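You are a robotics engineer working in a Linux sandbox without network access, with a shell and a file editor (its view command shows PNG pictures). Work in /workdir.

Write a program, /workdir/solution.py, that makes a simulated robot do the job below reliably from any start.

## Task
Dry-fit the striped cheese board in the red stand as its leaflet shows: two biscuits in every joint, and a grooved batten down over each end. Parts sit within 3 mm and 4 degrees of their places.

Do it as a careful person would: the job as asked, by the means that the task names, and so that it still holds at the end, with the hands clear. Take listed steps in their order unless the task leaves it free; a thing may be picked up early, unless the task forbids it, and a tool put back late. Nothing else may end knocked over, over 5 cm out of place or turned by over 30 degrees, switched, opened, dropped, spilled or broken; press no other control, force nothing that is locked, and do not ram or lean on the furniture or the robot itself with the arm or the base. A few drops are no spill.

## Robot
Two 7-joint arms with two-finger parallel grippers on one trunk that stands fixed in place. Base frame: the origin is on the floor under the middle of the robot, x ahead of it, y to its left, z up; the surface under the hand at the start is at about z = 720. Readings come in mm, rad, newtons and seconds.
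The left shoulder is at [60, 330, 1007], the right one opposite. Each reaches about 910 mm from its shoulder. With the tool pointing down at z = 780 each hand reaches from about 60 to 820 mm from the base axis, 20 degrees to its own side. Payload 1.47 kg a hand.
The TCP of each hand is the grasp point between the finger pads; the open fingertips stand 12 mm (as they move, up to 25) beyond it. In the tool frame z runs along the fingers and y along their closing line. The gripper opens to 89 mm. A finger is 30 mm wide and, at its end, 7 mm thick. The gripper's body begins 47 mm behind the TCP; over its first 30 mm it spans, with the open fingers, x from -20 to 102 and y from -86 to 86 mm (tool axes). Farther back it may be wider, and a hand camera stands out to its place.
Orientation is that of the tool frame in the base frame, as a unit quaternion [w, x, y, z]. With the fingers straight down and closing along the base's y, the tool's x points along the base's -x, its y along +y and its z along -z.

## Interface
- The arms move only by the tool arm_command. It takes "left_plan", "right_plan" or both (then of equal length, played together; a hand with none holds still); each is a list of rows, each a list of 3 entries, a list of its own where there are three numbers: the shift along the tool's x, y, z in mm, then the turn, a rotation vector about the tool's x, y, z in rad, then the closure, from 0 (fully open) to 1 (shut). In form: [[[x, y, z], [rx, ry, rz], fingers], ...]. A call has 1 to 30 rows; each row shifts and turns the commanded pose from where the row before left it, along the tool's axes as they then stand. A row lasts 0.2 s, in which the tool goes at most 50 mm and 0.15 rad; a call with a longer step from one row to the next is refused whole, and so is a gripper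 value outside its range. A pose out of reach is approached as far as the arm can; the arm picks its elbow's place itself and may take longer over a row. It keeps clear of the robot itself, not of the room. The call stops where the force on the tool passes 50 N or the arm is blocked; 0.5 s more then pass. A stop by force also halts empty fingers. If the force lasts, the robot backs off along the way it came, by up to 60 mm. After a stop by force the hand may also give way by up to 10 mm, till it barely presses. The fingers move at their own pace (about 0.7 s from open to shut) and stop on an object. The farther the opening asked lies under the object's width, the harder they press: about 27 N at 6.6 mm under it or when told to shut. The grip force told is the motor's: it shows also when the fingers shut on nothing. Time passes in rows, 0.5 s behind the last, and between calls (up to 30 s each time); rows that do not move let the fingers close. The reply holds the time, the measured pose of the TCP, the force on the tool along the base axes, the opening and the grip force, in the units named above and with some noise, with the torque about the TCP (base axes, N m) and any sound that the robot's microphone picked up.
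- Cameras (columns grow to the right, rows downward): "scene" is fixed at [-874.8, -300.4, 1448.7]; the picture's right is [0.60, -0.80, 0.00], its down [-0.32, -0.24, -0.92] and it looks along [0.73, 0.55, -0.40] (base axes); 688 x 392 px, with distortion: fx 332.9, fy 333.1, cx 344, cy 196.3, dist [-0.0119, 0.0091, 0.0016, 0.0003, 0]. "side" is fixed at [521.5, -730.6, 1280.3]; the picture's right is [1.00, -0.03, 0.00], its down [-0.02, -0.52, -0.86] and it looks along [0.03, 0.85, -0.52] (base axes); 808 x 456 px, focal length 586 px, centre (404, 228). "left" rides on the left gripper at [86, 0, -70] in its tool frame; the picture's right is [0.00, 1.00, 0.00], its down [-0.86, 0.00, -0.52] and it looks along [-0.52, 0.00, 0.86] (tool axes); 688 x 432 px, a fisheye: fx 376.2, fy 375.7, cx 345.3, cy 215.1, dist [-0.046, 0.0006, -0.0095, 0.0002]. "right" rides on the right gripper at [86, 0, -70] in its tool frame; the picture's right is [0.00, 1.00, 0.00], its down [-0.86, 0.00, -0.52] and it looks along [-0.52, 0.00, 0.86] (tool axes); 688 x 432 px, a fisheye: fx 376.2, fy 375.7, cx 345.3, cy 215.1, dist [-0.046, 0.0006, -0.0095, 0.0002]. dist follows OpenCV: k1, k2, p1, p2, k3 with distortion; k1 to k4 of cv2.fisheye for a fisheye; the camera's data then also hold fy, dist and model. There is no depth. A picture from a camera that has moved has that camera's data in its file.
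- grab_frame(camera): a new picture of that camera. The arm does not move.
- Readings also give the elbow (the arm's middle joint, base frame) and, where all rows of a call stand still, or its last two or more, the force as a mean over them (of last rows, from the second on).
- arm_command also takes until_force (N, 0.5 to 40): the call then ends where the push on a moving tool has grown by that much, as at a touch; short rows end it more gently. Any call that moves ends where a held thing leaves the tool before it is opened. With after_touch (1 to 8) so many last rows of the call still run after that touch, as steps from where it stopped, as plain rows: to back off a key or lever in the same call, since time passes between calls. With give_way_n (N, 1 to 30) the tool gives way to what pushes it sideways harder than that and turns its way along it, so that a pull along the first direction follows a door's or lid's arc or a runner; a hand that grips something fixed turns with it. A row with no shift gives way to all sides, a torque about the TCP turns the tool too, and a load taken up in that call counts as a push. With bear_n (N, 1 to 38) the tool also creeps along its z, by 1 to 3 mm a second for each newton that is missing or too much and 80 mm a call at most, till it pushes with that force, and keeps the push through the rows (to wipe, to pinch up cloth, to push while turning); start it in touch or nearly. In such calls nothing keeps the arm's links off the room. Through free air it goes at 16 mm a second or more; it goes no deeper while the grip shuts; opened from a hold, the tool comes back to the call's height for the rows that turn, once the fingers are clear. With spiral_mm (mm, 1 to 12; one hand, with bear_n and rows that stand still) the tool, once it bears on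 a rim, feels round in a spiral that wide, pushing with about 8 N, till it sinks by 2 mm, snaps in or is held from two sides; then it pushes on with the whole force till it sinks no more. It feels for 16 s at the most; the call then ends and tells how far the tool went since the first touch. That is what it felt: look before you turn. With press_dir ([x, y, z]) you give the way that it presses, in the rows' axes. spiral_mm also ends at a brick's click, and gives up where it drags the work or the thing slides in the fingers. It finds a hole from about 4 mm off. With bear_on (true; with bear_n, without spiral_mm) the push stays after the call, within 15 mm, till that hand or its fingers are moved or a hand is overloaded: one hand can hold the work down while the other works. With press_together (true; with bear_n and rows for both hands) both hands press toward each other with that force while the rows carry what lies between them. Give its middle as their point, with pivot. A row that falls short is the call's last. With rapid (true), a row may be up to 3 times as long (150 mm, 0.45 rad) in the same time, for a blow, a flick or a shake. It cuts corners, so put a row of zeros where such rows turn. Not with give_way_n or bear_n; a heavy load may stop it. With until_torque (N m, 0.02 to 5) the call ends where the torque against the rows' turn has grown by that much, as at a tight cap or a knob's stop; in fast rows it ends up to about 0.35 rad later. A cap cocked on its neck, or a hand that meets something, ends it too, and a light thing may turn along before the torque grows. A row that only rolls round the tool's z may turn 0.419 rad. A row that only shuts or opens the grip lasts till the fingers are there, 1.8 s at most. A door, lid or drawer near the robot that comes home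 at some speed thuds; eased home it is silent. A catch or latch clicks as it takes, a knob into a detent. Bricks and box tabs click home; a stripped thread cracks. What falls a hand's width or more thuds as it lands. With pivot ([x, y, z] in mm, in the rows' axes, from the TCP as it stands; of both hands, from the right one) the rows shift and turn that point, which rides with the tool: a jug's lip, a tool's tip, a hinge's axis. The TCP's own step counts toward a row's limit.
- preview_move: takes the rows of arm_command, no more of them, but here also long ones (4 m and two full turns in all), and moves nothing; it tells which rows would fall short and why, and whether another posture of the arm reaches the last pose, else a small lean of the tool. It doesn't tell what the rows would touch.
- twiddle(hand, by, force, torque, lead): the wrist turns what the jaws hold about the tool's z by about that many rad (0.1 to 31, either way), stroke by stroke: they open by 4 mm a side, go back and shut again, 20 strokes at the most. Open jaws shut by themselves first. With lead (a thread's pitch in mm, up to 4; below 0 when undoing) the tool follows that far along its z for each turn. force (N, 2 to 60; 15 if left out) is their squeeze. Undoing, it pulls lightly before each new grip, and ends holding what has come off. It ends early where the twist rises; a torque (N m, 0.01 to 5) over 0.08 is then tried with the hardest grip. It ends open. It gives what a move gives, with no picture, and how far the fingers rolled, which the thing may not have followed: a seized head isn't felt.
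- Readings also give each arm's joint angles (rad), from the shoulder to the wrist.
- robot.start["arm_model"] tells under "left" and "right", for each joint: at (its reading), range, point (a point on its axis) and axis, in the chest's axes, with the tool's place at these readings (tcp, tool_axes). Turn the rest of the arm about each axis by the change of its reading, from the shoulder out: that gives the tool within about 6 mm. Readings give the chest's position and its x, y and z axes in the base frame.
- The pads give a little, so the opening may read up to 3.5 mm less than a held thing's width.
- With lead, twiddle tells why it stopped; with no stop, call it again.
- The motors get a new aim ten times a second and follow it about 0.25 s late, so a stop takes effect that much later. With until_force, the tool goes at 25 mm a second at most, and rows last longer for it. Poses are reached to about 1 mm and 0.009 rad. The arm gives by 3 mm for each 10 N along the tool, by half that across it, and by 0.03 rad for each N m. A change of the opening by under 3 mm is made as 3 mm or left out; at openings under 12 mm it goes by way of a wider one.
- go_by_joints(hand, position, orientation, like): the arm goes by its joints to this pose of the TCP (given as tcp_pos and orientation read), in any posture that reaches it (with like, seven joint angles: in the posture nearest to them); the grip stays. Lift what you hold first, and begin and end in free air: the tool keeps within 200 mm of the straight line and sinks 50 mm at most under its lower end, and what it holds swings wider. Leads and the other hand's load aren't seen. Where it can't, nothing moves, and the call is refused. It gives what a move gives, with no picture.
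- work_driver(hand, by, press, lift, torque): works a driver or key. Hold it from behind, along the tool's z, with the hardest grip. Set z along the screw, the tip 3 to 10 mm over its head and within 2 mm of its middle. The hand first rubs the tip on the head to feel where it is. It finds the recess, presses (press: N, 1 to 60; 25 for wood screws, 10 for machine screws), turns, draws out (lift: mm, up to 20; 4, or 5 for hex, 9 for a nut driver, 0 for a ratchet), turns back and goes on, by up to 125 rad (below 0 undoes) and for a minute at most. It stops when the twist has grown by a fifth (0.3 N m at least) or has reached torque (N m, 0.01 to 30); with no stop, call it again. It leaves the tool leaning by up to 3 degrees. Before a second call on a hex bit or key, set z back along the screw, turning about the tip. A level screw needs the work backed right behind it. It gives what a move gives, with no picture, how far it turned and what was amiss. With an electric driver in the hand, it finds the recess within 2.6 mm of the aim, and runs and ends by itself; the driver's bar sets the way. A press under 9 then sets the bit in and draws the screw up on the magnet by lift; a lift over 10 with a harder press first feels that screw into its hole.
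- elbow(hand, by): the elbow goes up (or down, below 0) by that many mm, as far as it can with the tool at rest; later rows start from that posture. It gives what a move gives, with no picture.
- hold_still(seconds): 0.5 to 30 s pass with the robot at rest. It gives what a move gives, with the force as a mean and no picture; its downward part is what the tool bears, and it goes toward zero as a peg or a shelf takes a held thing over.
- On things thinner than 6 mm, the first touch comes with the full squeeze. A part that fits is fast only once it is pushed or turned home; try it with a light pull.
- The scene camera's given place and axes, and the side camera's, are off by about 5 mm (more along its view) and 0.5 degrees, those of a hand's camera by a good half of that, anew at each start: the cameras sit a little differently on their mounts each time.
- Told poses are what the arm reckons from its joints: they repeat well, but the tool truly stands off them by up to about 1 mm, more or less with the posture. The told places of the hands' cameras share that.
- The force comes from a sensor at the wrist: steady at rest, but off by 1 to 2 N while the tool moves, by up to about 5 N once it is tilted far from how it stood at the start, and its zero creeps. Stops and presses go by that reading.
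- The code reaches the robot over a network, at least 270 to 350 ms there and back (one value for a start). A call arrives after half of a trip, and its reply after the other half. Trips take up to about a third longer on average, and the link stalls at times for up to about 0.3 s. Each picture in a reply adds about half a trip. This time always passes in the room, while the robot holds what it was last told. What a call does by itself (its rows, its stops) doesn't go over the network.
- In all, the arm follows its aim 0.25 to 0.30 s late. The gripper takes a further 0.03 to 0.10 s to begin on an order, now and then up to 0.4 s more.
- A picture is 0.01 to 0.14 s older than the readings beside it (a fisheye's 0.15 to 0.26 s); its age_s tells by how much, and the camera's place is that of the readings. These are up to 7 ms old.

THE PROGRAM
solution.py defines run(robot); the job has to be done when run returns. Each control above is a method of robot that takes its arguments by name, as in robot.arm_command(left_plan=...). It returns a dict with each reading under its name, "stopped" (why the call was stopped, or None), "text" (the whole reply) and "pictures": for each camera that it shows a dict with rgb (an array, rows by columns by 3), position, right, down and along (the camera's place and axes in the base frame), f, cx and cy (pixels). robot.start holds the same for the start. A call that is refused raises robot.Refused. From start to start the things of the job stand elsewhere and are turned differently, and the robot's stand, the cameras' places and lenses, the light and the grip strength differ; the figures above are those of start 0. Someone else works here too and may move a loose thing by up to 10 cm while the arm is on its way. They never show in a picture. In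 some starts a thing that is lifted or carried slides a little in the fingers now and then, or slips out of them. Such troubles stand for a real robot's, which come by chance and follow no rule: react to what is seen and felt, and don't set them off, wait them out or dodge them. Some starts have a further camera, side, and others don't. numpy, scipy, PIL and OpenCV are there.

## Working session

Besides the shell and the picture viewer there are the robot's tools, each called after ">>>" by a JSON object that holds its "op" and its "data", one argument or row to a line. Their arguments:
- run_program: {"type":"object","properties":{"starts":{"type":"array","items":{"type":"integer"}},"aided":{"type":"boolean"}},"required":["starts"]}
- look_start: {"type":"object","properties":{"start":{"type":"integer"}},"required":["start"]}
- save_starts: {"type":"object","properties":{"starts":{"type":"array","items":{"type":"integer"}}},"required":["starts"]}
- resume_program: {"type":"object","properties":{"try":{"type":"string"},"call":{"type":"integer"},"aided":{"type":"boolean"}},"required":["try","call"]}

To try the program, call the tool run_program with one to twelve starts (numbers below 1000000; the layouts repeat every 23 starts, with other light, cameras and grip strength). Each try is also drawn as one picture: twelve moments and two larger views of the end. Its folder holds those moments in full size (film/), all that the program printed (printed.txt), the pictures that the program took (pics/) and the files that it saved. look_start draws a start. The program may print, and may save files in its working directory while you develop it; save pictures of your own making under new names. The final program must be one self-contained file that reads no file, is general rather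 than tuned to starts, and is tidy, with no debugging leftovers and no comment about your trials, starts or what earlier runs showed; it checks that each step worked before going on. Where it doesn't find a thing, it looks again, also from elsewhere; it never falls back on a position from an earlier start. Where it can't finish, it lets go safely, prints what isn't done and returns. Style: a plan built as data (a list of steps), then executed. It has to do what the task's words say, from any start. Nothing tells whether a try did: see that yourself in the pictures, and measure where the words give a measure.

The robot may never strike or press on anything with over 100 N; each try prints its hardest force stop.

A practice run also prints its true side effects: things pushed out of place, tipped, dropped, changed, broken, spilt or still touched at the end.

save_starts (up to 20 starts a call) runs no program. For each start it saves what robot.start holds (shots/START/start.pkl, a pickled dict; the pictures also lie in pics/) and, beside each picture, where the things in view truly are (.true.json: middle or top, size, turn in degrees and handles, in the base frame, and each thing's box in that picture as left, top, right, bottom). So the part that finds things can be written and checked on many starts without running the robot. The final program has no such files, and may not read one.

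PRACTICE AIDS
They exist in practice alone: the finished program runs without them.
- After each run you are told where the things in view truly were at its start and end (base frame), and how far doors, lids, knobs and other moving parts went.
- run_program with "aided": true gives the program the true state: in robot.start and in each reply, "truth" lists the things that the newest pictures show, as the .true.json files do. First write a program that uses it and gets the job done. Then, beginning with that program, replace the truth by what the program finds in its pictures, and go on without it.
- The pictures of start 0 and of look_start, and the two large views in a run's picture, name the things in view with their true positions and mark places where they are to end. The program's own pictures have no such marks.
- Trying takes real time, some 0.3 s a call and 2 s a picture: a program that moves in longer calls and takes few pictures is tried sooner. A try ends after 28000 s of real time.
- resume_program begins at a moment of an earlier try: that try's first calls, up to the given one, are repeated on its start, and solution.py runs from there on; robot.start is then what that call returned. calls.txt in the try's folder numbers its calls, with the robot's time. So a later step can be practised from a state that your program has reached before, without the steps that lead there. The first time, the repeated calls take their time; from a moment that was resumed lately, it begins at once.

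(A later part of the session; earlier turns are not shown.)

>>> {"op": "run_program", "data": {
  "starts": [23,26,28,33,36,38,40,41,42,43,46,49]
}}

```text
start 23: the program ran to its end; ended at 796 s after 424 calls; force stops 0; side effects: none; picture: runs/015_start23/film.png
truly, at the start (base frame, mm): 
truly, at the end (base frame, mm): tongued walnut stave middle [725.0, 50.0, 745.0], turned -90.0 degrees; tongued maple stave middle [725.0, 49.0, 847.0], turned 90.0 degrees; tongued cherry stave middle [725.0, 50.0, 813.0], turned -90.0 degrees; tongued maple stave middle [725.0, 50.0, 779.0], turned -90.0 degrees; tongued walnut stave middle [725.0, 48.0, 881.0], turned -90.0 degrees; grooved oak batten middle [725.0, -54.0, 813.0], turned -90.0 degrees; grooved oak batten middle [725.0, 153.0, 813.0], turned 91.0 degrees; brown mailer left inner wall middle [625.0, -554.0, 721.0], turned to 0.0 degrees (shut 90.0, open 0.0); brown mailer left wall top middle [625.0, -580.0, 721.0], turned to -0.0 degrees (shut 90.0, open 0.0); brown mailer left front ear middle [551.0, -613.0, 721.0], turned to -0.0 degrees (shut 90.0, open 0.0); brown mailer left outer wall middle [625.0, -607.0, 721.0], turned to -0.0 degrees (shut 90.0, open 0.0); brown mailer left back ear middle [699.0, -613.0, 721.0], turned to 0.0 degrees (shut 90.0, open 0.0); brown mailer left lid wing middle [776.0, -626.0, 721.0], turned to 0.0 degrees (shut 90.0, open 0.0); brown mailer front wall middle [550.0, -720.0, 721.0], turned to 0.0 degrees (shut 90.0, open 0.0); brown mailer middle [625.0, -720.0, 721.0], turned -90.0 degrees; brown mailer back wall middle [701.0, -720.0, 721.0], turned to -0.0 degrees (shut 90.0, open 0.0)
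truly, parts that move: brown mailer left inner wall turns from 90 (shut) to 0 (open) degrees: 0 at the start, 0 to 0 on the way, 0 at the end; brown mailer left wall top turns from 90 (shut) to 0 (open) degrees: -0 at the start, -0 to -0 on the way, -0 at the end; brown mailer left front ear turns from 90 (shut) to 0 (open) degrees: -0 at the start, -0 to -0 on the way, -0 at the end; brown mailer left outer wall turns from 90 (shut) to 0 (open) degrees: -0 at the start, -0 to -0 on the way, -0 at the end; brown mailer left back ear turns from 90 (shut) to 0 (open) degrees: 0 at the start, 0 to 0 on the way, 0 at the end; brown mailer left lid wing turns from 90 (shut) to 0 (open) degrees: 0 at the start, 0 to 0 on the way, 0 at the end; brown mailer front wall turns from 90 (shut) to 0 (open) degrees: 0 at the start, 0 to 0 on the way, 0 at the end; brown mailer back wall turns from 90 (shut) to 0 (open) degrees: -0 at the start, -0 to -0 on the way, -0 at the end
fit left batten: the batten does not go in
calls 423 t 796.2

start 26: the program ran to its end; ended at 597 s after 321 calls; force stops 0; side effects: none; picture: runs/015_start26/film.png
truly, at the start (base frame, mm): 
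truly, at the end (base frame, mm): tongued walnut stave middle [725.0, -101.0, 745.0], turned -90.0 degrees; tongued maple stave middle [725.0, -101.0, 779.0], turned 90.0 degrees; tongued cherry stave middle [725.0, -102.0, 813.0], turned -90.0 degrees; tongued maple stave middle [725.0, -102.0, 847.0], turned 90.0 degrees; tongued walnut stave middle [726.0, -103.0, 881.0], turned -91.0 degrees; oval beech biscuit middle [725.0, -151.0, 863.0], turned -90.0 degrees; oval beech biscuit middle [725.0, -150.0, 829.0], turned -90.0 degrees; oval beech biscuit middle [725.0, -149.0, 795.0], turned -90.0 degrees; oval beech biscuit middle [726.0, -55.0, 863.0], turned -91.0 degrees; oval beech biscuit middle [726.0, -54.0, 829.0], turned -90.0 degrees; oval beech biscuit middle [725.0, -53.0, 795.0], turned -90.0 degrees; oval beech biscuit middle [725.0, -53.0, 761.0], turned 90.0 degrees; grooved oak batten middle [725.0, -206.0, 813.0], turned -90.0 degrees; grooved oak batten middle [726.0, 4.0, 813.0], turned 89.0 degrees; brown mailer left inner wall middle [625.0, -704.0, 721.0], turned to 0.0 degrees (shut 90.0, open 0.0); brown mailer left wall top middle [625.0, -730.0, 721.0], turned to -0.0 degrees (shut 90.0, open 0.0)
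truly, parts that move: brown mailer left inner wall turns from 90 (shut) to 0 (open) degrees: 0 at the start, 0 to 0 on the way, 0 at the end; brown mailer left back ear turns from 90 (shut) to 0 (open) degrees: 0 at the start, 0 to 0 on the way, 0 at the end; brown mailer left wall top turns from 90 (shut) to 0 (open) degrees: -0 at the start, -0 to -0 on the way, -0 at the end
calls 321 t 597.2

start 28: the program ran to its end; ended at 667 s after 351 calls; force stops 0; side effects: none; picture: runs/015_start28/film.png
truly, at the start (base frame, mm): 
truly, at the end (base frame, mm): tongued walnut stave middle [725.0, 50.0, 745.0], turned -90.0 degrees; tongued maple stave middle [725.0, 49.0, 847.0], turned -90.0 degrees; tongued cherry stave middle [725.0, 49.0, 813.0], turned 90.0 degrees; tongued maple stave middle [725.0, 50.0, 779.0], turned -90.0 degrees; tongued walnut stave middle [725.0, 49.0, 881.0], turned -90.0 degrees; grooved oak batten middle [725.0, -54.0, 813.0], turned -90.0 degrees; grooved oak batten middle [725.0, 154.0, 813.0], turned 90.0 degrees; brown mailer left inner wall middle [625.0, -554.0, 721.0], turned to 0.0 degrees (shut 90.0, open 0.0); brown mailer left wall top middle [625.0, -580.0, 721.0], turned to -0.0 degrees (shut 90.0, open 0.0); brown mailer left outer wall middle [625.0, -607.0, 721.0], turned to -0.0 degrees (shut 90.0, open 0.0); brown mailer left front ear middle [551.0, -613.0, 721.0], turned to -0.0 degrees (shut 90.0, open 0.0); brown mailer left back ear middle [699.0, -613.0, 721.0], turned to 0.0 degrees (shut 90.0, open 0.0); brown mailer left lid wing middle [776.0, -626.0, 721.0], turned to 0.0 degrees (shut 90.0, open 0.0); brown mailer front wall middle [550.0, -720.0, 721.0], turned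 to 0.0 degrees (shut 90.0, open 0.0); brown mailer middle [625.0, -720.0, 721.0], turned -90.0 degrees; brown mailer back wall middle [701.0, -720.0, 721.0], turned to -0.0 degrees (shut 90.0, open 0.0)
truly, parts that move: brown mailer left inner wall turns from 90 (shut) to 0 (open) degrees: 0 at the start, 0 to 0 on the way, 0 at the end; brown mailer left wall top turns from 90 (shut) to 0 (open) degrees: -0 at the start, -0 to -0 on the way, -0 at the end; brown mailer left outer wall turns from 90 (shut) to 0 (open) degrees: -0 at the start, -0 to -0 on the way, -0 at the end; brown mailer left front ear turns from 90 (shut) to 0 (open) degrees: -0 at the start, -0 to -0 on the way, -0 at the end; brown mailer left back ear turns from 90 (shut) to 0 (open) degrees: 0 at the start, 0 to 0 on the way, 0 at the end; brown mailer left lid wing turns from 90 (shut) to 0 (open) degrees: 0 at the start, 0 to 0 on the way, 0 at the end; brown mailer front wall turns from 90 (shut) to 0 (open) degrees: 0 at the start, 0 to 0 on the way, 0 at the end; brown mailer back wall turns from 90 (shut) to 0 (open) degrees: -0 at the start, -0 to -0 on the way, -0 at the end
fit stave 2, the maple stave: the maple stave is not where it was seen
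fit stave 2, the maple stave: the maple stave is not where it was seen
calls 351 t 667.0

start 33: the program ran to its end; ended at 584 s after 306 calls; force stops 0; side effects: cheese batten0 is still touched; cheese batten0 does not stay where it was left; picture: runs/015_start33/film.png
truly, at the start (base frame, mm): 
truly, at the end (base frame, mm): tongued walnut stave middle [725.0, 0.0, 745.0], turned 90.0 degrees; tongued maple stave middle [726.0, 2.0, 779.0], turned 90.0 degrees; tongued cherry stave middle [726.0, 3.0, 813.0], turned 90.0 degrees; tongued maple stave middle [726.0, 9.0, 847.0], turned 90.0 degrees; tongued walnut stave middle [726.0, 14.0, 881.0], turned -90.0 degrees; grooved oak batten middle [728.0, -314.0, 829.0], turned -89.0 degrees; grooved oak batten middle [800.0, -310.0, 811.0], turned -90.0 degrees; mailer leaflet middle [982.0, -460.0, 853.0], turned -90.0 degrees; brown mailer left inner wall middle [625.0, -604.0, 721.0], turned to 0.0 degrees (shut 90.0, open 0.0); brown mailer left wall top middle [625.0, -630.0, 721.0], turned to -0.0 degrees (shut 90.0, open 0.0); brown mailer left back ear middle [699.0, -663.0, 721.0], turned to 0.0 degrees (shut 90.0, open 0.0); brown mailer left outer wall middle [625.0, -657.0, 721.0], turned to -0.0 degrees (shut 90.0, open 0.0); brown mailer left lid wing middle [776.0, -676.0, 721.0], turned to 0.0 degrees (shut 90.0, open 0.0); brown mailer left front ear middle [551.0, -663.0, 721.0], turned to -0.0 degrees (shut 90.0, open 0.0)
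truly, parts that move: brown mailer left inner wall turns from 90 (shut) to 0 (open) degrees: 0 at the start, 0 to 0 on the way, 0 at the end; brown mailer left wall top turns from 90 (shut) to 0 (open) degrees: -0 at the start, -0 to -0 on the way, -0 at the end; brown mailer left back ear turns from 90 (shut) to 0 (open) degrees: 0 at the start, 0 to 0 on the way, 0 at the end; brown mailer left outer wall turns from 90 (shut) to 0 (open) degrees: -0 at the start, -0 to -0 on the way, -0 at the end; brown mailer left lid wing turns from 90 (shut) to 0 (open) degrees: 0 at the start, 0 to 0 on the way, 0 at the end; brown mailer left front ear turns from 90 (shut) to 0 (open) degrees: -0 at the start, -0 to -0 on the way, -0 at the end
fit right batten: the batten does not go in
fit right batten: the right hand did not arrive (out of reach)
fit right batten: the right hand did not arrive (out of reach)
fit right batten: the right hand did not arrive (out of reach)
fit right batten: the right hand did not arrive (out of reach)
Not done: fit right batten
calls 306 t 583.6

start 36: the program ran to its end; ended at 579 s after 300 calls; force stops 0; side effects: none; picture: runs/015_start36/film.png
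truly, at the start (base frame, mm): 
truly, at the end (base frame, mm): tongued walnut stave middle [725.0, 49.0, 745.0], turned 90.0 degrees; tongued maple stave middle [725.0, 49.0, 779.0], turned -90.0 degrees; tongued cherry stave middle [725.0, 49.0, 813.0], turned -90.0 degrees; tongued maple stave middle [726.0, 49.0, 847.0], turned -90.0 degrees; tongued walnut stave middle [726.0, 49.0, 881.0], turned -90.0 degrees; oval beech biscuit middle [725.0, 1.0, 829.0], turned -90.0 degrees; oval beech biscuit middle [725.0, 1.0, 795.0], turned -90.0 degrees; oval beech biscuit middle [725.0, 2.0, 761.0], turned -90.0 degrees; oval beech biscuit middle [726.0, 97.0, 863.0], turned -90.0 degrees; oval beech biscuit middle [726.0, 97.0, 829.0], turned -90.0 degrees; oval beech biscuit middle [725.0, 97.0, 795.0], turned -90.0 degrees; oval beech biscuit middle [725.0, 97.0, 761.0], turned 90.0 degrees; grooved oak batten middle [725.0, -55.0, 813.0], turned -90.0 degrees; grooved oak batten middle [726.0, 153.0, 813.0], turned 90.0 degrees; brown mailer left inner wall middle [625.0, -554.0, 721.0], turned to 0.0 degrees (shut 90.0, open 0.0); brown mailer left wall top middle [625.0, -580.0, 721.0], turned to -0.0 degrees (shut 90.0, open 0.0)
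truly, parts that move: brown mailer left inner wall turns from 90 (shut) to 0 (open) degrees: 0 at the start, 0 to 0 on the way, 0 at the end; brown mailer left wall top turns from 90 (shut) to 0 (open) degrees: -0 at the start, -0 to -0 on the way, -0 at the end
calls 300 t 578.4

start 38: the program ran to its end; ended at 737 s after 391 calls; force stops 0; side effects: none; picture: runs/015_start38/film.png
truly, at the start (base frame, mm): 
truly, at the end (base frame, mm): tongued walnut stave middle [725.0, 99.0, 745.0], turned -90.0 degrees; tongued maple stave middle [725.0, 99.0, 779.0], turned -90.0 degrees; tongued cherry stave middle [725.0, 98.0, 813.0], turned -90.0 degrees; tongued maple stave middle [725.0, 98.0, 847.0], turned -90.0 degrees; tongued walnut stave middle [726.0, 98.0, 881.0], turned -90.0 degrees; grooved oak batten middle [725.0, -5.0, 813.0], turned -90.0 degrees; grooved oak batten middle [726.0, 202.0, 813.0], turned 90.0 degrees; brown mailer left inner wall middle [625.0, -504.0, 721.0], turned to 0.0 degrees (shut 90.0, open 0.0); brown mailer left wall top middle [625.0, -530.0, 721.0], turned to -0.0 degrees (shut 90.0, open 0.0); brown mailer left front ear middle [551.0, -563.0, 721.0], turned to -0.0 degrees (shut 90.0, open 0.0); brown mailer left outer wall middle [625.0, -557.0, 721.0], turned to -0.0 degrees (shut 90.0, open 0.0); brown mailer left back ear middle [699.0, -563.0, 721.0], turned to 0.0 degrees (shut 90.0, open 0.0); brown mailer front wall middle [550.0, -670.0, 721.0], turned to 0.0 degrees (shut 90.0, open 0.0); brown mailer middle [625.0, -670.0, 721.0], turned -90.0 degrees; brown mailer left lid wing middle [776.0, -576.0, 721.0], turned to 0.0 degrees (shut 90.0, open 0.0); brown mailer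 back wall middle [701.0, -670.0, 721.0], turned to -0.0 degrees (shut 90.0, open 0.0)
truly, parts that move: brown mailer left inner wall turns from 90 (shut) to 0 (open) degrees: 0 at the start, 0 to 0 on the way, 0 at the end; brown mailer left wall top turns from 90 (shut) to 0 (open) degrees: -0 at the start, -0 to -0 on the way, -0 at the end; brown mailer left front ear turns from 90 (shut) to 0 (open) degrees: -0 at the start, -0 to -0 on the way, -0 at the end; brown mailer left outer wall turns from 90 (shut) to 0 (open) degrees: -0 at the start, -0 to -0 on the way, -0 at the end; brown mailer front wall turns from 90 (shut) to 0 (open) degrees: 0 at the start, 0 to 0 on the way, 0 at the end; brown mailer left back ear turns from 90 (shut) to 0 (open) degrees: 0 at the start, 0 to 0 on the way, 0 at the end; brown mailer left lid wing turns from 90 (shut) to 0 (open) degrees: 0 at the start, 0 to 0 on the way, 0 at the end; brown mailer back wall turns from 90 (shut) to 0 (open) degrees: -0 at the start, -0 to -0 on the way, -0 at the end
fit left batten: the board is not to be seen clearly
fit left batten: no batten is to be seen
fit left batten: no batten is to be seen
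fit left batten: no batten is to be seen
fit left batten: no batten is to be seen
Not done: fit left batten
calls 391 t 736.1

start 40: the program ran to its end; ended at 590 s after 315 calls; force stops 0; side effects: none; picture: runs/015_start40/film.png
truly, at the start (base frame, mm): 
truly, at the end (base frame, mm): tongued walnut stave middle [725.0, 49.0, 745.0], turned -90.0 degrees; tongued maple stave middle [725.0, 48.0, 847.0], turned -90.0 degrees; tongued cherry stave middle [725.0, 49.0, 813.0], turned -90.0 degrees; tongued maple stave middle [725.0, 49.0, 779.0], turned -90.0 degrees; tongued walnut stave middle [725.0, 47.0, 881.0], turned -90.0 degrees; grooved oak batten middle [725.0, -55.0, 813.0], turned -90.0 degrees; grooved oak batten middle [725.0, 153.0, 813.0], turned 89.0 degrees; brown mailer left inner wall middle [625.0, -554.0, 721.0], turned to 0.0 degrees (shut 90.0, open 0.0); brown mailer left wall top middle [625.0, -580.0, 721.0], turned to -0.0 degrees (shut 90.0, open 0.0); brown mailer left outer wall middle [625.0, -607.0, 721.0], turned to -0.0 degrees (shut 90.0, open 0.0); brown mailer left front ear middle [551.0, -613.0, 721.0], turned to -0.0 degrees (shut 90.0, open 0.0); brown mailer left back ear middle [699.0, -613.0, 721.0], turned to 0.0 degrees (shut 90.0, open 0.0); brown mailer left lid wing middle [776.0, -626.0, 721.0], turned to 0.0 degrees (shut 90.0, open 0.0); brown mailer front wall middle [550.0, -720.0, 721.0], turned to 0.0 degrees (shut 90.0, open 0.0); brown mailer middle [625.0, -720.0, 721.0], turned -90.0 degrees; brown mailer back wall middle [701.0, -720.0, 721.0], turned to -0.0 degrees (shut 90.0, open 0.0)
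truly, parts that move: brown mailer left inner wall turns from 90 (shut) to 0 (open) degrees: 0 at the start, 0 to 0 on the way, 0 at the end; brown mailer left wall top turns from 90 (shut) to 0 (open) degrees: -0 at the start, -0 to -0 on the way, -0 at the end; brown mailer left outer wall turns from 90 (shut) to 0 (open) degrees: -0 at the start, -0 to -0 on the way, -0 at the end; brown mailer left front ear turns from 90 (shut) to 0 (open) degrees: -0 at the start, -0 to -0 on the way, -0 at the end; brown mailer left back ear turns from 90 (shut) to 0 (open) degrees: 0 at the start, 0 to 0 on the way, 0 at the end; brown mailer left lid wing turns from 90 (shut) to 0 (open) degrees: 0 at the start, 0 to 0 on the way, 0 at the end; brown mailer front wall turns from 90 (shut) to 0 (open) degrees: 0 at the start, 0 to 0 on the way, 0 at the end; brown mailer back wall turns from 90 (shut) to 0 (open) degrees: -0 at the start, -0 to -0 on the way, -0 at the end
calls 315 t 589.4

start 41: the program ran to its end; ended at 928 s after 489 calls; force stops 0; side effects: none; picture: runs/015_start41/film.png
truly, at the start (base frame, mm): 
truly, at the end (base frame, mm): tongued walnut stave middle [725.0, 4.0, 745.0], turned -90.0 degrees; tongued maple stave middle [725.0, 5.0, 779.0], turned -90.0 degrees; tongued cherry stave middle [725.0, 7.0, 813.0], turned -89.0 degrees; tongued maple stave middle [725.0, 10.0, 847.0], turned 91.0 degrees; tongued walnut stave middle [726.0, 13.0, 881.0], turned -89.0 degrees; grooved oak batten middle [765.0, -235.0, 744.0], turned -28.0 degrees; grooved oak batten middle [726.0, -101.0, 813.0], turned -90.0 degrees; brown mailer left inner wall middle [625.0, -604.0, 721.0], turned to 0.0 degrees (shut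 90.0, open 0.0)
truly, parts that move: brown mailer left inner wall turns from 90 (shut) to 0 (open) degrees: 0 at the start, 0 to 0 on the way, 0 at the end
fit right batten: the batten does not go in
fit right batten: the board is not to be seen clearly
fit right batten: no batten is to be seen
fit right batten: no batten is to be seen
fit right batten: no batten is to be seen
Not done: fit right batten
calls 489 t 927.4

start 42: the program ran to its end; ended at 368 s after 172 calls; force stops 0; side effects: cheese biscuit3 is still touched; picture: runs/015_start42/film.png
truly, at the start (base frame, mm): 
truly, at the end (base frame, mm): 
fit right biscuit of joint 1: the board is not to be seen clearly
fit right biscuit of joint 1: the board is not to be seen clearly
fit right biscuit of joint 1: the board is not to be seen clearly
fit right biscuit of joint 1: the board is not to be seen clearly
fit right biscuit of joint 1: the board is not to be seen clearly
Not done: fit right biscuit of joint 1
calls 172 t 366.9

start 43: the program ran to its end; ended at 617 s after 335 calls; force stops 0; side effects: none; picture: runs/015_start43/film.png
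truly, at the start (base frame, mm): 
truly, at the end (base frame, mm): tongued walnut stave middle [725.0, 50.0, 745.0], turned 90.0 degrees; tongued maple stave middle [725.0, 50.0, 779.0], turned 90.0 degrees; tongued cherry stave middle [726.0, 51.0, 813.0], turned -90.0 degrees; tongued maple stave middle [726.0, 50.0, 847.0], turned -90.0 degrees; tongued walnut stave middle [726.0, 51.0, 881.0], turned -90.0 degrees; grooved oak batten middle [725.0, -54.0, 813.0], turned -90.0 degrees; grooved oak batten middle [726.0, 154.0, 813.0], turned 89.0 degrees; brown mailer left inner wall middle [625.0, -554.0, 721.0], turned to 0.0 degrees (shut 90.0, open 0.0); brown mailer left wall top middle [625.0, -580.0, 721.0], turned to -0.0 degrees (shut 90.0, open 0.0); brown mailer left outer wall middle [625.0, -607.0, 721.0], turned to -0.0 degrees (shut 90.0, open 0.0); brown mailer left front ear middle [551.0, -613.0, 721.0], turned to -0.0 degrees (shut 90.0, open 0.0); brown mailer left back ear middle [699.0, -613.0, 721.0], turned to 0.0 degrees (shut 90.0, open 0.0); brown mailer left lid wing middle [776.0, -626.0, 721.0], turned to 0.0 degrees (shut 90.0, open 0.0); brown mailer front wall middle [550.0, -720.0, 721.0], turned to 0.0 degrees (shut 90.0, open 0.0); brown mailer middle [625.0, -720.0, 721.0], turned -90.0 degrees; brown mailer back wall middle [701.0, -720.0, 721.0], turned to -0.0 degrees (shut 90.0, open 0.0)
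truly, parts that move: brown mailer left inner wall turns from 90 (shut) to 0 (open) degrees: 0 at the start, 0 to 0 on the way, 0 at the end; brown mailer left wall top turns from 90 (shut) to 0 (open) degrees: -0 at the start, -0 to -0 on the way, -0 at the end; brown mailer left outer wall turns from 90 (shut) to 0 (open) degrees: -0 at the start, -0 to -0 on the way, -0 at the end; brown mailer left front ear turns from 90 (shut) to 0 (open) degrees: -0 at the start, -0 to -0 on the way, -0 at the end; brown mailer left back ear turns from 90 (shut) to 0 (open) degrees: 0 at the start, 0 to 0 on the way, 0 at the end; brown mailer left lid wing turns from 90 (shut) to 0 (open) degrees: 0 at the start, 0 to 0 on the way, 0 at the end; brown mailer front wall turns from 90 (shut) to 0 (open) degrees: 0 at the start, 0 to 0 on the way, 0 at the end; brown mailer back wall turns from 90 (shut) to 0 (open) degrees: -0 at the start, -0 to -0 on the way, -0 at the end
calls 335 t 617.0

start 46: the program ran to its end; ended at 744 s after 390 calls; force stops 0; side effects: none; picture: runs/015_start46/film.png
truly, at the start (base frame, mm): 
truly, at the end (base frame, mm): tongued walnut stave middle [725.0, 50.0, 745.0], turned -90.0 degrees; tongued maple stave middle [726.0, 49.0, 847.0], turned 90.0 degrees; tongued cherry stave middle [726.0, 50.0, 813.0], turned -90.0 degrees; tongued maple stave middle [726.0, 50.0, 779.0], turned -90.0 degrees; tongued walnut stave middle [726.0, 49.0, 881.0], turned -90.0 degrees; grooved oak batten middle [725.0, -54.0, 813.0], turned -90.0 degrees; grooved oak batten middle [726.0, 153.0, 813.0], turned 90.0 degrees; brown mailer left inner wall middle [625.0, -554.0, 721.0], turned to 0.0 degrees (shut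 90.0, open 0.0); brown mailer left wall top middle [625.0, -580.0, 721.0], turned to -0.0 degrees (shut 90.0, open 0.0); brown mailer left front ear middle [551.0, -613.0, 721.0], turned to -0.0 degrees (shut 90.0, open 0.0); brown mailer left outer wall middle [625.0, -607.0, 721.0], turned to -0.0 degrees (shut 90.0, open 0.0); brown mailer left back ear middle [699.0, -613.0, 721.0], turned to 0.0 degrees (shut 90.0, open 0.0); brown mailer left lid wing middle [776.0, -626.0, 721.0], turned to 0.0 degrees (shut 90.0, open 0.0); brown mailer front wall middle [550.0, -720.0, 721.0], turned to 0.0 degrees (shut 90.0, open 0.0); brown mailer middle [625.0, -720.0, 721.0], turned -90.0 degrees; brown mailer back wall middle [701.0, -720.0, 721.0], turned to -0.0 degrees (shut 90.0, open 0.0)
truly, parts that move: brown mailer left inner wall turns from 90 (shut) to 0 (open) degrees: 0 at the start, 0 to 0 on the way, 0 at the end; brown mailer left outer wall turns from 90 (shut) to 0 (open) degrees: -0 at the start, -0 to -0 on the way, -0 at the end; brown mailer left wall top turns from 90 (shut) to 0 (open) degrees: -0 at the start, -0 to -0 on the way, -0 at the end; brown mailer left front ear turns from 90 (shut) to 0 (open) degrees: -0 at the start, -0 to -0 on the way, -0 at the end; brown mailer left back ear turns from 90 (shut) to 0 (open) degrees: 0 at the start, 0 to 0 on the way, 0 at the end; brown mailer left lid wing turns from 90 (shut) to 0 (open) degrees: 0 at the start, 0 to 0 on the way, 0 at the end; brown mailer front wall turns from 90 (shut) to 0 (open) degrees: 0 at the start, 0 to 0 on the way, 0 at the end; brown mailer back wall turns from 90 (shut) to 0 (open) degrees: -0 at the start, -0 to -0 on the way, -0 at the end
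fit left batten: the board is not to be seen clearly
fit left batten: no batten is to be seen
fit left batten: no batten is to be seen
fit left batten: no batten is to be seen
fit left batten: no batten is to be seen
Not done: fit left batten
calls 390 t 743.8

start 49: the program ran to its end; ended at 729 s after 385 calls; force stops 0; side effects: none; picture: runs/015_start49/film.png
truly, at the start (base frame, mm): 
truly, at the end (base frame, mm): tongued walnut stave middle [725.0, -101.0, 745.0], turned -90.0 degrees; tongued maple stave middle [725.0, -102.0, 779.0], turned 90.0 degrees; tongued cherry stave middle [725.0, -103.0, 813.0], turned -90.0 degrees; tongued maple stave middle [725.0, -103.0, 847.0], turned 90.0 degrees; tongued walnut stave middle [725.0, -104.0, 881.0], turned -91.0 degrees; grooved oak batten middle [725.0, -206.0, 813.0], turned -90.0 degrees; grooved oak batten middle [726.0, 3.0, 813.0], turned 89.0 degrees; brown mailer left inner wall middle [625.0, -704.0, 721.0], turned to 0.0 degrees (shut 90.0, open 0.0); brown mailer left wall top middle [625.0, -730.0, 721.0], turned to -0.0 degrees (shut 90.0, open 0.0); brown mailer left outer wall middle [625.0, -757.0, 721.0], turned to -0.0 degrees (shut 90.0, open 0.0); brown mailer left front ear middle [551.0, -763.0, 721.0], turned to -0.0 degrees (shut 90.0, open 0.0); brown mailer left back ear middle [699.0, -763.0, 721.0], turned to 0.0 degrees (shut 90.0, open 0.0)
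truly, parts that move: brown mailer left inner wall turns from 90 (shut) to 0 (open) degrees: 0 at the start, 0 to 0 on the way, 0 at the end; brown mailer left wall top turns from 90 (shut) to 0 (open) degrees: -0 at the start, -0 to -0 on the way, -0 at the end; brown mailer left outer wall turns from 90 (shut) to 0 (open) degrees: -0 at the start, -0 to -0 on the way, -0 at the end; brown mailer left front ear turns from 90 (shut) to 0 (open) degrees: -0 at the start, -0 to -0 on the way, -0 at the end; brown mailer left back ear turns from 90 (shut) to 0 (open) degrees: 0 at the start, 0 to 0 on the way, 0 at the end
fit left batten: the board is not to be seen clearly
fit left batten: no batten is to be seen
fit left batten: no batten is to be seen
fit left batten: no batten is to be seen
fit left batten: no batten is to be seen
Not done: fit left batten
calls 385 t 728.4
```

```bash
cd /workdir; wc -l src/*.py; cat src/00_head.py src/10_camera.py src/12_edges.py src/14_gripper.py
```

```text
   35 src/00_head.py
  134 src/10_camera.py
  220 src/12_edges.py
   50 src/14_gripper.py
   74 src/16_parts.py
  238 src/20_find.py
   44 src/28_arm.py
  248 src/30_hand.py
  175 src/40_plan.py
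  362 src/50_job.py
 1580 total
"""Dry-fits the striped cheese board in the red stand. Lengths are in mm, angles in rad unless named in degrees."""

import contextlib
import copy
import functools
import itertools
import math
from dataclasses import dataclass

import cv2
import numpy as np
from scipy.ndimage import distance_transform_edt, gaussian_filter1d, map_coordinates, minimum_filter1d
from scipy.optimize import least_squares
from scipy.spatial.transform import Rotation

UP = np.array([0.0, 0.0, 1.0])

# The kit. A part's own axes start in its middle and run, as it sits in the board, along the board, across it and up.
# A batten's x points out of its groove.
BENCH_Z = 720.0
STAND = np.array([260.0, 70.0, 20.0])
POCKET_DEPTH = 12.0
STAVE = np.array([180.0, 18.0, 34.0])
TONGUE = np.array([8.0, 5.0])
SLOT_OFFSET = 48.0
BISCUIT = np.array([56.0, 4.0, 23.0])
BISCUIT_RACKED_Z = BENCH_Z + 17.3
RACK = np.array([158.0, 158.0, 11.0])
BATTEN = np.array([26.0, 18.0, 170.0])
GROOVE = np.array([10.0, 10.0])
BATTEN_PLAY = 0.7
BATTEN_RACKED_Z = BENCH_Z + 91.0
HOLDER = np.array([154.0, 50.0, 26.0])
HOLDER_Z = BENCH_Z + HOLDER[2]

# ---------------------------------------------------------------- poses, boxes and pictures

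def turn(vector):
    return Rotation.from_rotvec(vector).as_matrix()


def turn_between(a, b):
    """Rotation vector, in base axes, that takes orientation a to b."""
    return Rotation.from_matrix(b @ a.T).as_rotvec()


class Pose:
    """A rigid frame: origin p and axes R (as columns)."""

    def __init__(self, p=(0, 0, 0), R=None):
        self.p = np.array(p, float)
        self.R = np.eye(3) if R is None else np.array(R, float)

    @staticmethod
    def level(p, yaw):
        return Pose(p, turn([0, 0, yaw]))

    @property
    def yaw(self):
        return math.atan2(self.R[1, 0], self.R[0, 0])

    def __mul__(self, other):
        return Pose(self.p + self.R @ other.p, self.R @ other.R)

    def inverse(self):
        return Pose(-self.R.T @ self.p, self.R.T)

    def to_base(self, points):
        return np.asarray(points, float) @ self.R.T + self.p

    def to_local(self, points):
        return (np.asarray(points, float) - self.p) @ self.R

    def nudged(self, step):
        """Shifted and turned by six numbers in its own axes."""
        return self * Pose(step[:3], turn(step[3:]))

    def shifted(self, by):
        return Pose(self.p + by, self.R)

    def raised(self, height):
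        return self.shifted(UP * height)

    def half_turned(self, axis=2):
        return self * Pose(R=np.diag(np.where(np.arange(3) == axis, 1.0, -1.0)))


def squared(pose, z):
    """A pose brought to this height, with the axis that is nearest to the vertical set upright."""
    axis = pose.R[:, np.abs(pose.R[2]).argmax()]
    return Pose([*pose.p[:2], z], turn(np.cross(axis * np.sign(axis[2]), UP)) @ pose.R)


@dataclass
class Box:
    pose: Pose
    half: np.ndarray

    @staticmethod
    def between(low, high):
        return Box(Pose(np.add(low, high) / 2), np.abs(np.subtract(high, low)) / 2)

    def carried(self, frame):
        return Box(frame * self.pose, self.half)

    def grown(self, by):
        return Box(self.pose, self.half + by)

    def distance(self, points):
        """Distance of points from the surface, below zero inside."""
        beyond = np.abs(self.pose.to_local(points)) - self.half
        return np.linalg.norm(np.maximum(beyond, 0), axis=-1) + np.minimum(beyond.max(-1), 0)

    def points(self, spacing):
        """Points over the surface."""
        axes = [np.linspace(-h, h, int(2 * h / spacing) + 2) for h in self.half]
        grid = np.stack(np.meshgrid(*axes), -1).reshape(-1, 3)
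        return self.pose.to_base(grid[np.any(np.abs(grid) > self.half - 1e-6, axis=1)])

    def corners(self):
        return self.points(np.inf)

    def split(self, longest):
        counts = np.ceil(2 * self.half / longest).astype(int)
        half = self.half / counts
        return [Box(self.pose * Pose((2 * np.array(index) + 1) * half - self.half), half)
                for index in np.ndindex(*counts)]

    def gap(self, other):
        return min(a.distance([*b.points(6.0), b.pose.p]).min() for a, b in ((self, other), (other, self)))


class View:
    """One picture of a hand's fisheye camera and the place it was taken from."""

    def __init__(self, picture, camera):
        self.rgb = np.asarray(picture["rgb"], np.float32)
        self.focal = np.array([picture["f"], picture["fy"]])
        self.centre = np.array([picture["cx"], picture["cy"]])
        self.dist = picture["dist"]
        self.camera = camera
        self.clear = np.full(self.rgb.shape[:2], np.inf, np.float32)  # how far each line of sight is free

    def project(self, points, camera=None):
        local = (camera or self.camera).to_local(points)
        radius = np.hypot(local[..., 0], local[..., 1]) + 1e-9
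        angle = np.minimum(np.arctan2(radius, local[..., 2]), 1.4)
        scale = angle * np.polyval([*self.dist[::-1], 1.0], angle * angle) / radius
        return self.centre + self.focal * local[..., :2] * scale[..., None]

    def sample(self, points):
        """Colours at base-frame points, and whether each is in the picture and not covered."""
        pixels = self.project(points).astype(np.float32)
        flat = pixels.reshape(-1, pixels.shape[-2], 2)
        colours = cv2.remap(self.rgb, flat, None, cv2.INTER_LINEAR, borderMode=cv2.BORDER_REPLICATE)
        clear = cv2.remap(self.clear, flat, None, cv2.INTER_NEAREST, borderValue=0.0).reshape(pixels.shape[:-1])
        inside = np.linalg.norm(pixels - self.centre, axis=-1) < 0.95 * self.focal[0]
        return colours.reshape(*clear.shape, 3), inside & (np.linalg.norm(points - self.camera.p, axis=-1) < clear)

    def behind(self, boxes):
        """The same picture without what these boxes cover."""
        view = copy.copy(self)
        for piece in itertools.chain(*[box.split(30.0) for box in boxes]):
            outline = cv2.convexHull(np.round(self.project(piece.corners())).astype(np.int32))
            cover = cv2.fillConvexPoly(np.full_like(self.clear, np.inf), outline, float(piece.distance(self.camera.p)))
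            view.clear = np.minimum(view.clear, cover)
        return view


# ---------------------------------------------------------------- fitting shapes to the edges in pictures

EDGE_NOISE = 0.25  # pixels


def facing(pieces, eye):
    """Edge pieces (middle, half span, outward direction) with that direction made square to the line of sight."""
    normal = np.cross(pieces[:, 1], pieces[:, 0] - eye)
    normal /= np.linalg.norm(normal, axis=1, keepdims=True)
    normal *= np.where(np.sum(normal * pieces[:, 2], axis=1) < 0, -1.0, 1.0)[:, None]
    return np.stack([pieces[:, 0], pieces[:, 1], normal], axis=1)


def cut_edge(start, end, count, *directions):
    """An edge as short pieces: rows of middle, half span and the directions given."""
    ends = np.linspace(start, end, count + 1)
    return [[(a + b) / 2, (b - a) / 2, *directions] for a, b in zip(ends, ends[1:])]


class Shape:
    """A prism: its section runs anticlockwise in the first two of the axes named, and piece tells how long the
    pieces of its edges are along each of its own axes."""

    def __init__(self, size, section, axes, piece):
        self.half = np.array(size, float) / 2
        rise = UP * self.half[axes[2]]
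        corners = np.array([[*point, 0.0] for point in section])
        sides = np.roll(corners, -1, axis=0) - corners
        sides /= np.linalg.norm(sides, axis=1, keepdims=True)
        normals = np.cross(sides, UP)
        sharp = np.sum(sides * np.roll(sides, 1, axis=0), axis=1) < 0.8
        pieces = []
        for i, (corner, side, normal) in enumerate(zip(corners, sides, normals)):
            j = (i + 1) % len(corners)
            start, end = corner + side * sharp[i], corners[j] - side * sharp[j]
            for way in (1, -1):
                count = math.ceil(np.linalg.norm(end - start) / piece[axes[np.abs(side).argmax()]])
                pieces += cut_edge(start + way * rise, end + way * rise, count, normal, way * UP)
            if sharp[i] and np.cross(sides[i - 1], side)[2] > 0:
                count = math.ceil(2 * rise[2] / piece[axes[2]])
                pieces += cut_edge(corner - rise + UP, corner + rise - UP, count, normal, normals[i - 1])
        self.pieces = np.array(pieces)[..., np.argsort(axes)]

    def box(self, pose):
        return Box(pose, self.half)

    def edges(self, view, pose, floor):
        """The pieces that border a face turned to the camera and lie above the floor."""
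        eye = pose.to_local(view.camera.p)
        middle, span, first, second = self.pieces.transpose(1, 0, 2)
        sight = (eye - middle) / np.linalg.norm(eye - middle, axis=1, keepdims=True)
        shown = np.maximum(np.sum(first * sight, axis=1), np.sum(second * sight, axis=1)) > 0.2
        shown &= pose.to_base(middle)[:, 2] > floor
        return facing(np.stack([middle, span, first + second], axis=1)[shown], eye)


def both_ends(half_section):
    return [*half_section, *[(-u, -v) for u, v in half_section]]


def stave_section():
    (x, y), (tip, tongue) = STAVE[:2] / 2, (STAVE[0] / 2 + TONGUE[0], TONGUE[1] / 2)
    return both_ends([(x, -y), (x, -tongue), (tip, -tongue), (tip, tongue), (x, tongue), (x, y)])


def biscuit_section():
    x, z = BISCUIT[[0, 2]] / 2
    radius = (x * x + z * z) / (2 * z)
    angles = np.linspace(1, -1, 9)[:-1] * math.asin(x / radius)
    return both_ends([(radius * math.sin(a), radius * math.cos(a) + z - radius) for a in angles])


def batten_section():
    (x, y), floor, groove = BATTEN[:2] / 2, BATTEN[0] / 2 - GROOVE[0], GROOVE[1] / 2
    return [(x, y), (-x, y), (-x, -y), (x, -y), (x, -groove), (floor, -groove), (floor, groove), (x, groove)]


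STAND_SHAPE = Shape(STAND, both_ends([STAND[:2] * (0.5, -0.5), STAND[:2] / 2]), (0, 1, 2), (20.0, 9.0, 20.0))
STAVE_SHAPE = Shape(STAVE + [2 * TONGUE[0], 0, 0], stave_section(), (0, 1, 2), (12.0, 2.5, 12.0))
BISCUIT_SHAPE = Shape(BISCUIT, biscuit_section(), (0, 2, 1), (10.0, 4.0, 10.0))
BATTEN_SHAPE = Shape(BATTEN, batten_section(), (0, 1, 2), (4.5, 4.5, 12.0))


class Profiles:
    """Colour contrast across each edge piece, as a function of the offset from it."""

    STEP = 0.15

    def __init__(self, view, pose, pieces, reach, brighter_outside=False):
        self.view, self.pieces = view, pieces
        self.middle = pose.to_base(pieces[:, 0])
        span, self.normal = pieces[:, 1] @ pose.R.T, pieces[:, 2] @ pose.R.T
        margin = 8
        count = int(reach / self.STEP) + margin
        offsets = np.arange(-count, count + 1) * self.STEP
        along = np.linspace(-0.92, 0.92, 13)
        points = (self.middle[:, None, None] + along[:, None, None] * span[:, None, None]
                  + offsets[:, None] * self.normal[:, None, None])
        colours, seen = view.sample(points)
        slope = gaussian_filter1d(colours.mean(1), 2.5, axis=1, order=1) / self.STEP
        contrast = np.maximum(slope.sum(2), 0) / 1.7 if brighter_outside else np.linalg.norm(slope, axis=2)
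        self.seen = minimum_filter1d(seen.all(1), 9, axis=1)[:, margin:-margin]
        self.contrast = contrast[:, margin:-margin] * self.seen
        self.offsets = offsets[margin:-margin]

    def support(self, shifts):
        """How well the pieces lie on edges when they are offset by each row of shifts."""
        value = np.log1p(self.contrast / 6.0)
        index = np.clip(np.round((shifts - self.offsets[0]) / self.STEP).astype(int), 0, len(self.offsets) - 1)
        return value[np.arange(len(value)), index].sum(-1)

    def peaks(self, least=3.0):
        """The pieces that show an edge, and the pixel at which each shows it."""
        c = self.contrast
        is_peak = np.zeros(c.shape, bool)
        is_peak[:, 1:-1] = ((c[:, 1:-1] >= c[:, :-2]) & (c[:, 1:-1] > c[:, 2:])
                            & self.seen[:, :-2] & self.seen[:, 2:])
        weighted = c * is_peak * np.exp(-(self.offsets / self.offsets[-1]) ** 2)
        rows = np.flatnonzero(weighted.max(1) > least)
        best = weighted[rows].argmax(1)
        before, top, after = (c[rows, best + k] for k in (-1, 0, 1))
        offset = self.offsets[best] + self.STEP * 0.5 * (before - after) / (before - 2 * top + after - 1e-9)
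        return self.pieces[rows], self.view.project(self.middle[rows] + offset[:, None] * self.normal[rows])

    def in_sight(self):
        return self.pieces[self.seen[:, len(self.offsets) // 2]]


def edge_gaps(view, camera, pose, pieces, pixels):
    """Distance in pixels by which found edges lie outside the projected pieces."""
    middle = pieces[:, 0]
    a, b, c = view.project(pose.to_base([middle, middle + 0.05 * pieces[:, 1], middle + 0.2 * pieces[:, 2]]), camera)
    across = (b - a)[:, ::-1] * [1, -1]
    across /= np.linalg.norm(across, axis=1, keepdims=True) + 1e-12
    across *= np.sign(np.sum(across * (c - a), axis=1))[:, None]
    return np.sum(across * (pixels - a), axis=1)


def solve(gaps, leeway):
    """Robust least squares: the parameters, each held near zero by its leeway, that close the gaps."""
    leeway = np.asarray(leeway, float)

    def residuals(x):
        gap = gaps(x * leeway) / EDGE_NOISE
        return np.concatenate([np.sign(gap) * 2.0 * np.sqrt(np.log1p(gap * gap / 4.0) + 1e-12), x])

    plain = least_squares(lambda x: np.concatenate([gaps(x * leeway) / EDGE_NOISE, x]),
                          np.zeros(len(leeway)), loss="soft_l1", f_scale=2.0, max_nfev=25).x
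    return least_squares(residuals, plain, max_nfev=25).x * leeway


def best_step(sights, pose, slack, size):
    """Coarse search, within the slack, for the shift and turn with most edge support."""
    counts = np.minimum(np.ceil(slack / np.repeat([0.6, 0.6 / size], 3)), 20).astype(int)
    steps = np.stack(np.meshgrid(*[np.linspace(-s, s, 2 * n + 1) for s, n in zip(slack, counts)]), -1).reshape(-1, 6)
    score = -0.3 * np.sum((steps / np.maximum(slack, 1e-9)) ** 2, axis=1)
    for view, pieces in sights:
        effect = np.hstack([pieces[:, 2], np.cross(pieces[:, 0], pieces[:, 2])])
        score += Profiles(view, pose, pieces, (np.abs(effect) @ slack).max() + 1.0).support(steps @ effect.T)
    return steps[score.argmax()]


def locate(views, shape, guess, slack, leeway, floor=BENCH_Z + 2):
    """Moves a guessed pose onto the edges seen.

    Slack is how far to search and leeway how far the guess is trusted, as shifts and turns in its own axes.
    Returns the pose and the share of the edges in sight that were found, lengthwise or crosswise, whichever is less.
    """
    def sights(pose):
        pairs = [(view, shape.edges(view, pose, floor)) for view in views]
        return [(view, pieces) for view, pieces in pairs if len(pieces)]

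    slack = np.array(slack, float)
    step = best_step(sights(guess), guess, slack, shape.half.max())
    for reach in (1.5, 1.2, 0.9):
        pose, searched = guess.nudged(step), step * (slack > 0)
        profiles = [Profiles(view, pose, pieces, reach) for view, pieces in sights(pose)]
        found = [(profile.view, *profile.peaks()) for profile in profiles]
        if not found:
            return guess, 0.0

        def gaps(x):
            moved = guess.nudged(searched + x[:6])
            return np.concatenate([edge_gaps(view, view.camera, moved, pieces, pixels) - x[6]
                                   for view, pieces, pixels in found])

        change = solve(gaps, [*leeway, 0.2])
        step = searched + change[:6]
    matched = np.concatenate([pieces for _, pieces, _ in found])[np.abs(gaps(change)) < 1.2]
    in_sight = np.concatenate([profile.in_sight() for profile in profiles])
    counts = [np.bincount(np.abs(pieces[:, 1, 0]) > 1e-6, minlength=2) for pieces in (matched, in_sight)]
    return guess.nudged(step), float(np.min(counts[0] / np.maximum(counts[1], 1)))


def locate_resting(views, shape, guess, shift, twist, floor=BENCH_Z + 2):
    """Locates a thing that rests at a known height and may only be shifted, and twisted about the vertical."""
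    upright = np.abs(guess.R[2]) > 0.7
    slack = [*np.where(upright, 0.0, shift), *np.where(upright, twist, 0.0)]
    leeway = [*np.where(upright, 1.0, 2.0), *np.where(upright, max(twist, 0.004) / 2, 0.002)]
    return locate(views, shape, guess, slack, leeway, floor)


def locate_top(views, shape, guess, shift, twist):
    """Locates a resting thing by the edges of its top alone."""
    return locate_resting(views, shape, guess, shift, twist, shape.box(guess).corners()[:, 2].max() - 6.0)


def locate_held(view, shape, expected):
    """Locates a gripped thing, which can only have slid or turned in the plane of the finger pads. The camera sees
    just the tip of a biscuit and the upper end of a batten."""
    if shape is BISCUIT_SHAPE:
        return locate([view], shape, expected, [8, 0, 0, 0, 0, 0], [4, 0.5, 0.3, 0.003, 0.003, 0.005])
    if shape is BATTEN_SHAPE:
        return locate([view], shape, expected, [8, 0, 10, 0, 0, 0], [4, 0.5, 4, 0.002, 0.002, 0.01], expected.p[2] + 78.0)
    pose, share = locate([view], shape, expected, [3, 0, 0, 0, 0, 0], [2, 0.5, 0.3, 0.003, 0.003, 0.005])
    if share > 0.6 and abs(expected.to_local(pose.p)[0]) < 1.2:
        return expected, share
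    return locate([view], shape, expected, [10, 0, 6, 0, 0.06, 0], [5, 0.5, 4, 0.003, 0.04, 0.005])


# ---------------------------------------------------------------- the gripper and its camera

FULL_OPENING = 89.0
FINGER_REACH = 24.5  # from the TCP to the fingertips, nearly shut
FINGER_WIDTH = 30.0
CAMERA_TILT = math.radians(31.1)
NOMINAL_MOUNT = Pose([86, 0, -70], turn([0, -CAMERA_TILT, 0]) @ turn([0, 0, math.pi / 2]))
BODY = [Box.between((-25, -56, -100), (35, 56, -45)), Box.between((-40, -42, -200), (40, 42, -90)),
        Box.between((30, -16, -100), (112, 16, -62)), Box.between((-55, -55, -300), (55, 55, -200))]


def finger_boxes(opening):
    """The fingers and their links in tool axes."""
    tip, x, y = FINGER_REACH - 14.0 * (opening / FULL_OPENING) ** 2.2, FINGER_WIDTH / 2, opening / 2
    stages = [(7.5, tip - 20, tip), (13.5, tip - 45, tip - 16), (28.0, tip - 62, tip - 40), (53.0 - 0.25 * y, -80, -38)]
    return [Box.between((-x, side * y, low), (x, side * (y + thickness), high))
            for thickness, low, high in stages for side in (1, -1)]


def open_finger_edges():
    """What the camera sees of the fully open fingers against the background, in tool axes."""
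    lines = [((15, 47.3, 10.2), (15, 50.8, 10.2), 1, (0, 0, 1)),
             ((11, 44.4, 10.2), (-9, 44.4, 10.1), 3, (0, 0, 1)),
             ((-14.25, 44.4, 5), (-14.25, 44.4, -20), 4, (-1, 0, 0)),
             ((15, 52.1, 8.5), (15, 52.1, -5), 2, (0, 1, 0)),
             ((15, 53.1, -9), (15, 53.15, -27), 3, (0, 1, 0)),
             ((9, 65.2, -36.8), (9, 71.5, -43.1), 2, (0, 0.74, 0.67))]
    pieces = facing(np.array([piece for line in lines for piece in cut_edge(*line)]), NOMINAL_MOUNT.p)
    return np.concatenate([pieces, pieces * [1, -1, 1]])


def calibrate_mount(pictures):
    """Where the camera truly sits on the hand, from the open fingers, and the share of their edges found."""
    view, edges = View(pictures[0], NOMINAL_MOUNT), open_finger_edges()
    view.rgb = np.mean([picture["rgb"] for picture in pictures], axis=0, dtype=np.float32)
    across = np.arange(-7, 7.1, 0.4)
    grid = np.stack(np.meshgrid(across, across, np.arange(-8, 8.1, 1.0)), -1).reshape(-1, 3)
    score = Profiles(view, Pose(), edges, 10.0, brighter_outside=True).support(-grid @ NOMINAL_MOUNT.R.T @ edges[:, 2].T)
    view.camera = NOMINAL_MOUNT.nudged([*grid[score.argmax()], 0, 0, 0])
    for reach in (1.5, 0.9):
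        pieces, pixels = Profiles(view, Pose(), edges, reach, brighter_outside=True).peaks(2.0)

        def gaps(x):
            return edge_gaps(view, NOMINAL_MOUNT.nudged(x[:6]), Pose(), pieces, pixels) - x[6]

        step = solve(gaps, [3, 3, 4, 0.005, 0.005, 0.005, 0.2])
        view.camera = NOMINAL_MOUNT.nudged(step[:6])
    return view.camera, np.sum(np.abs(gaps(step)) < 0.8) / len(edges)
```

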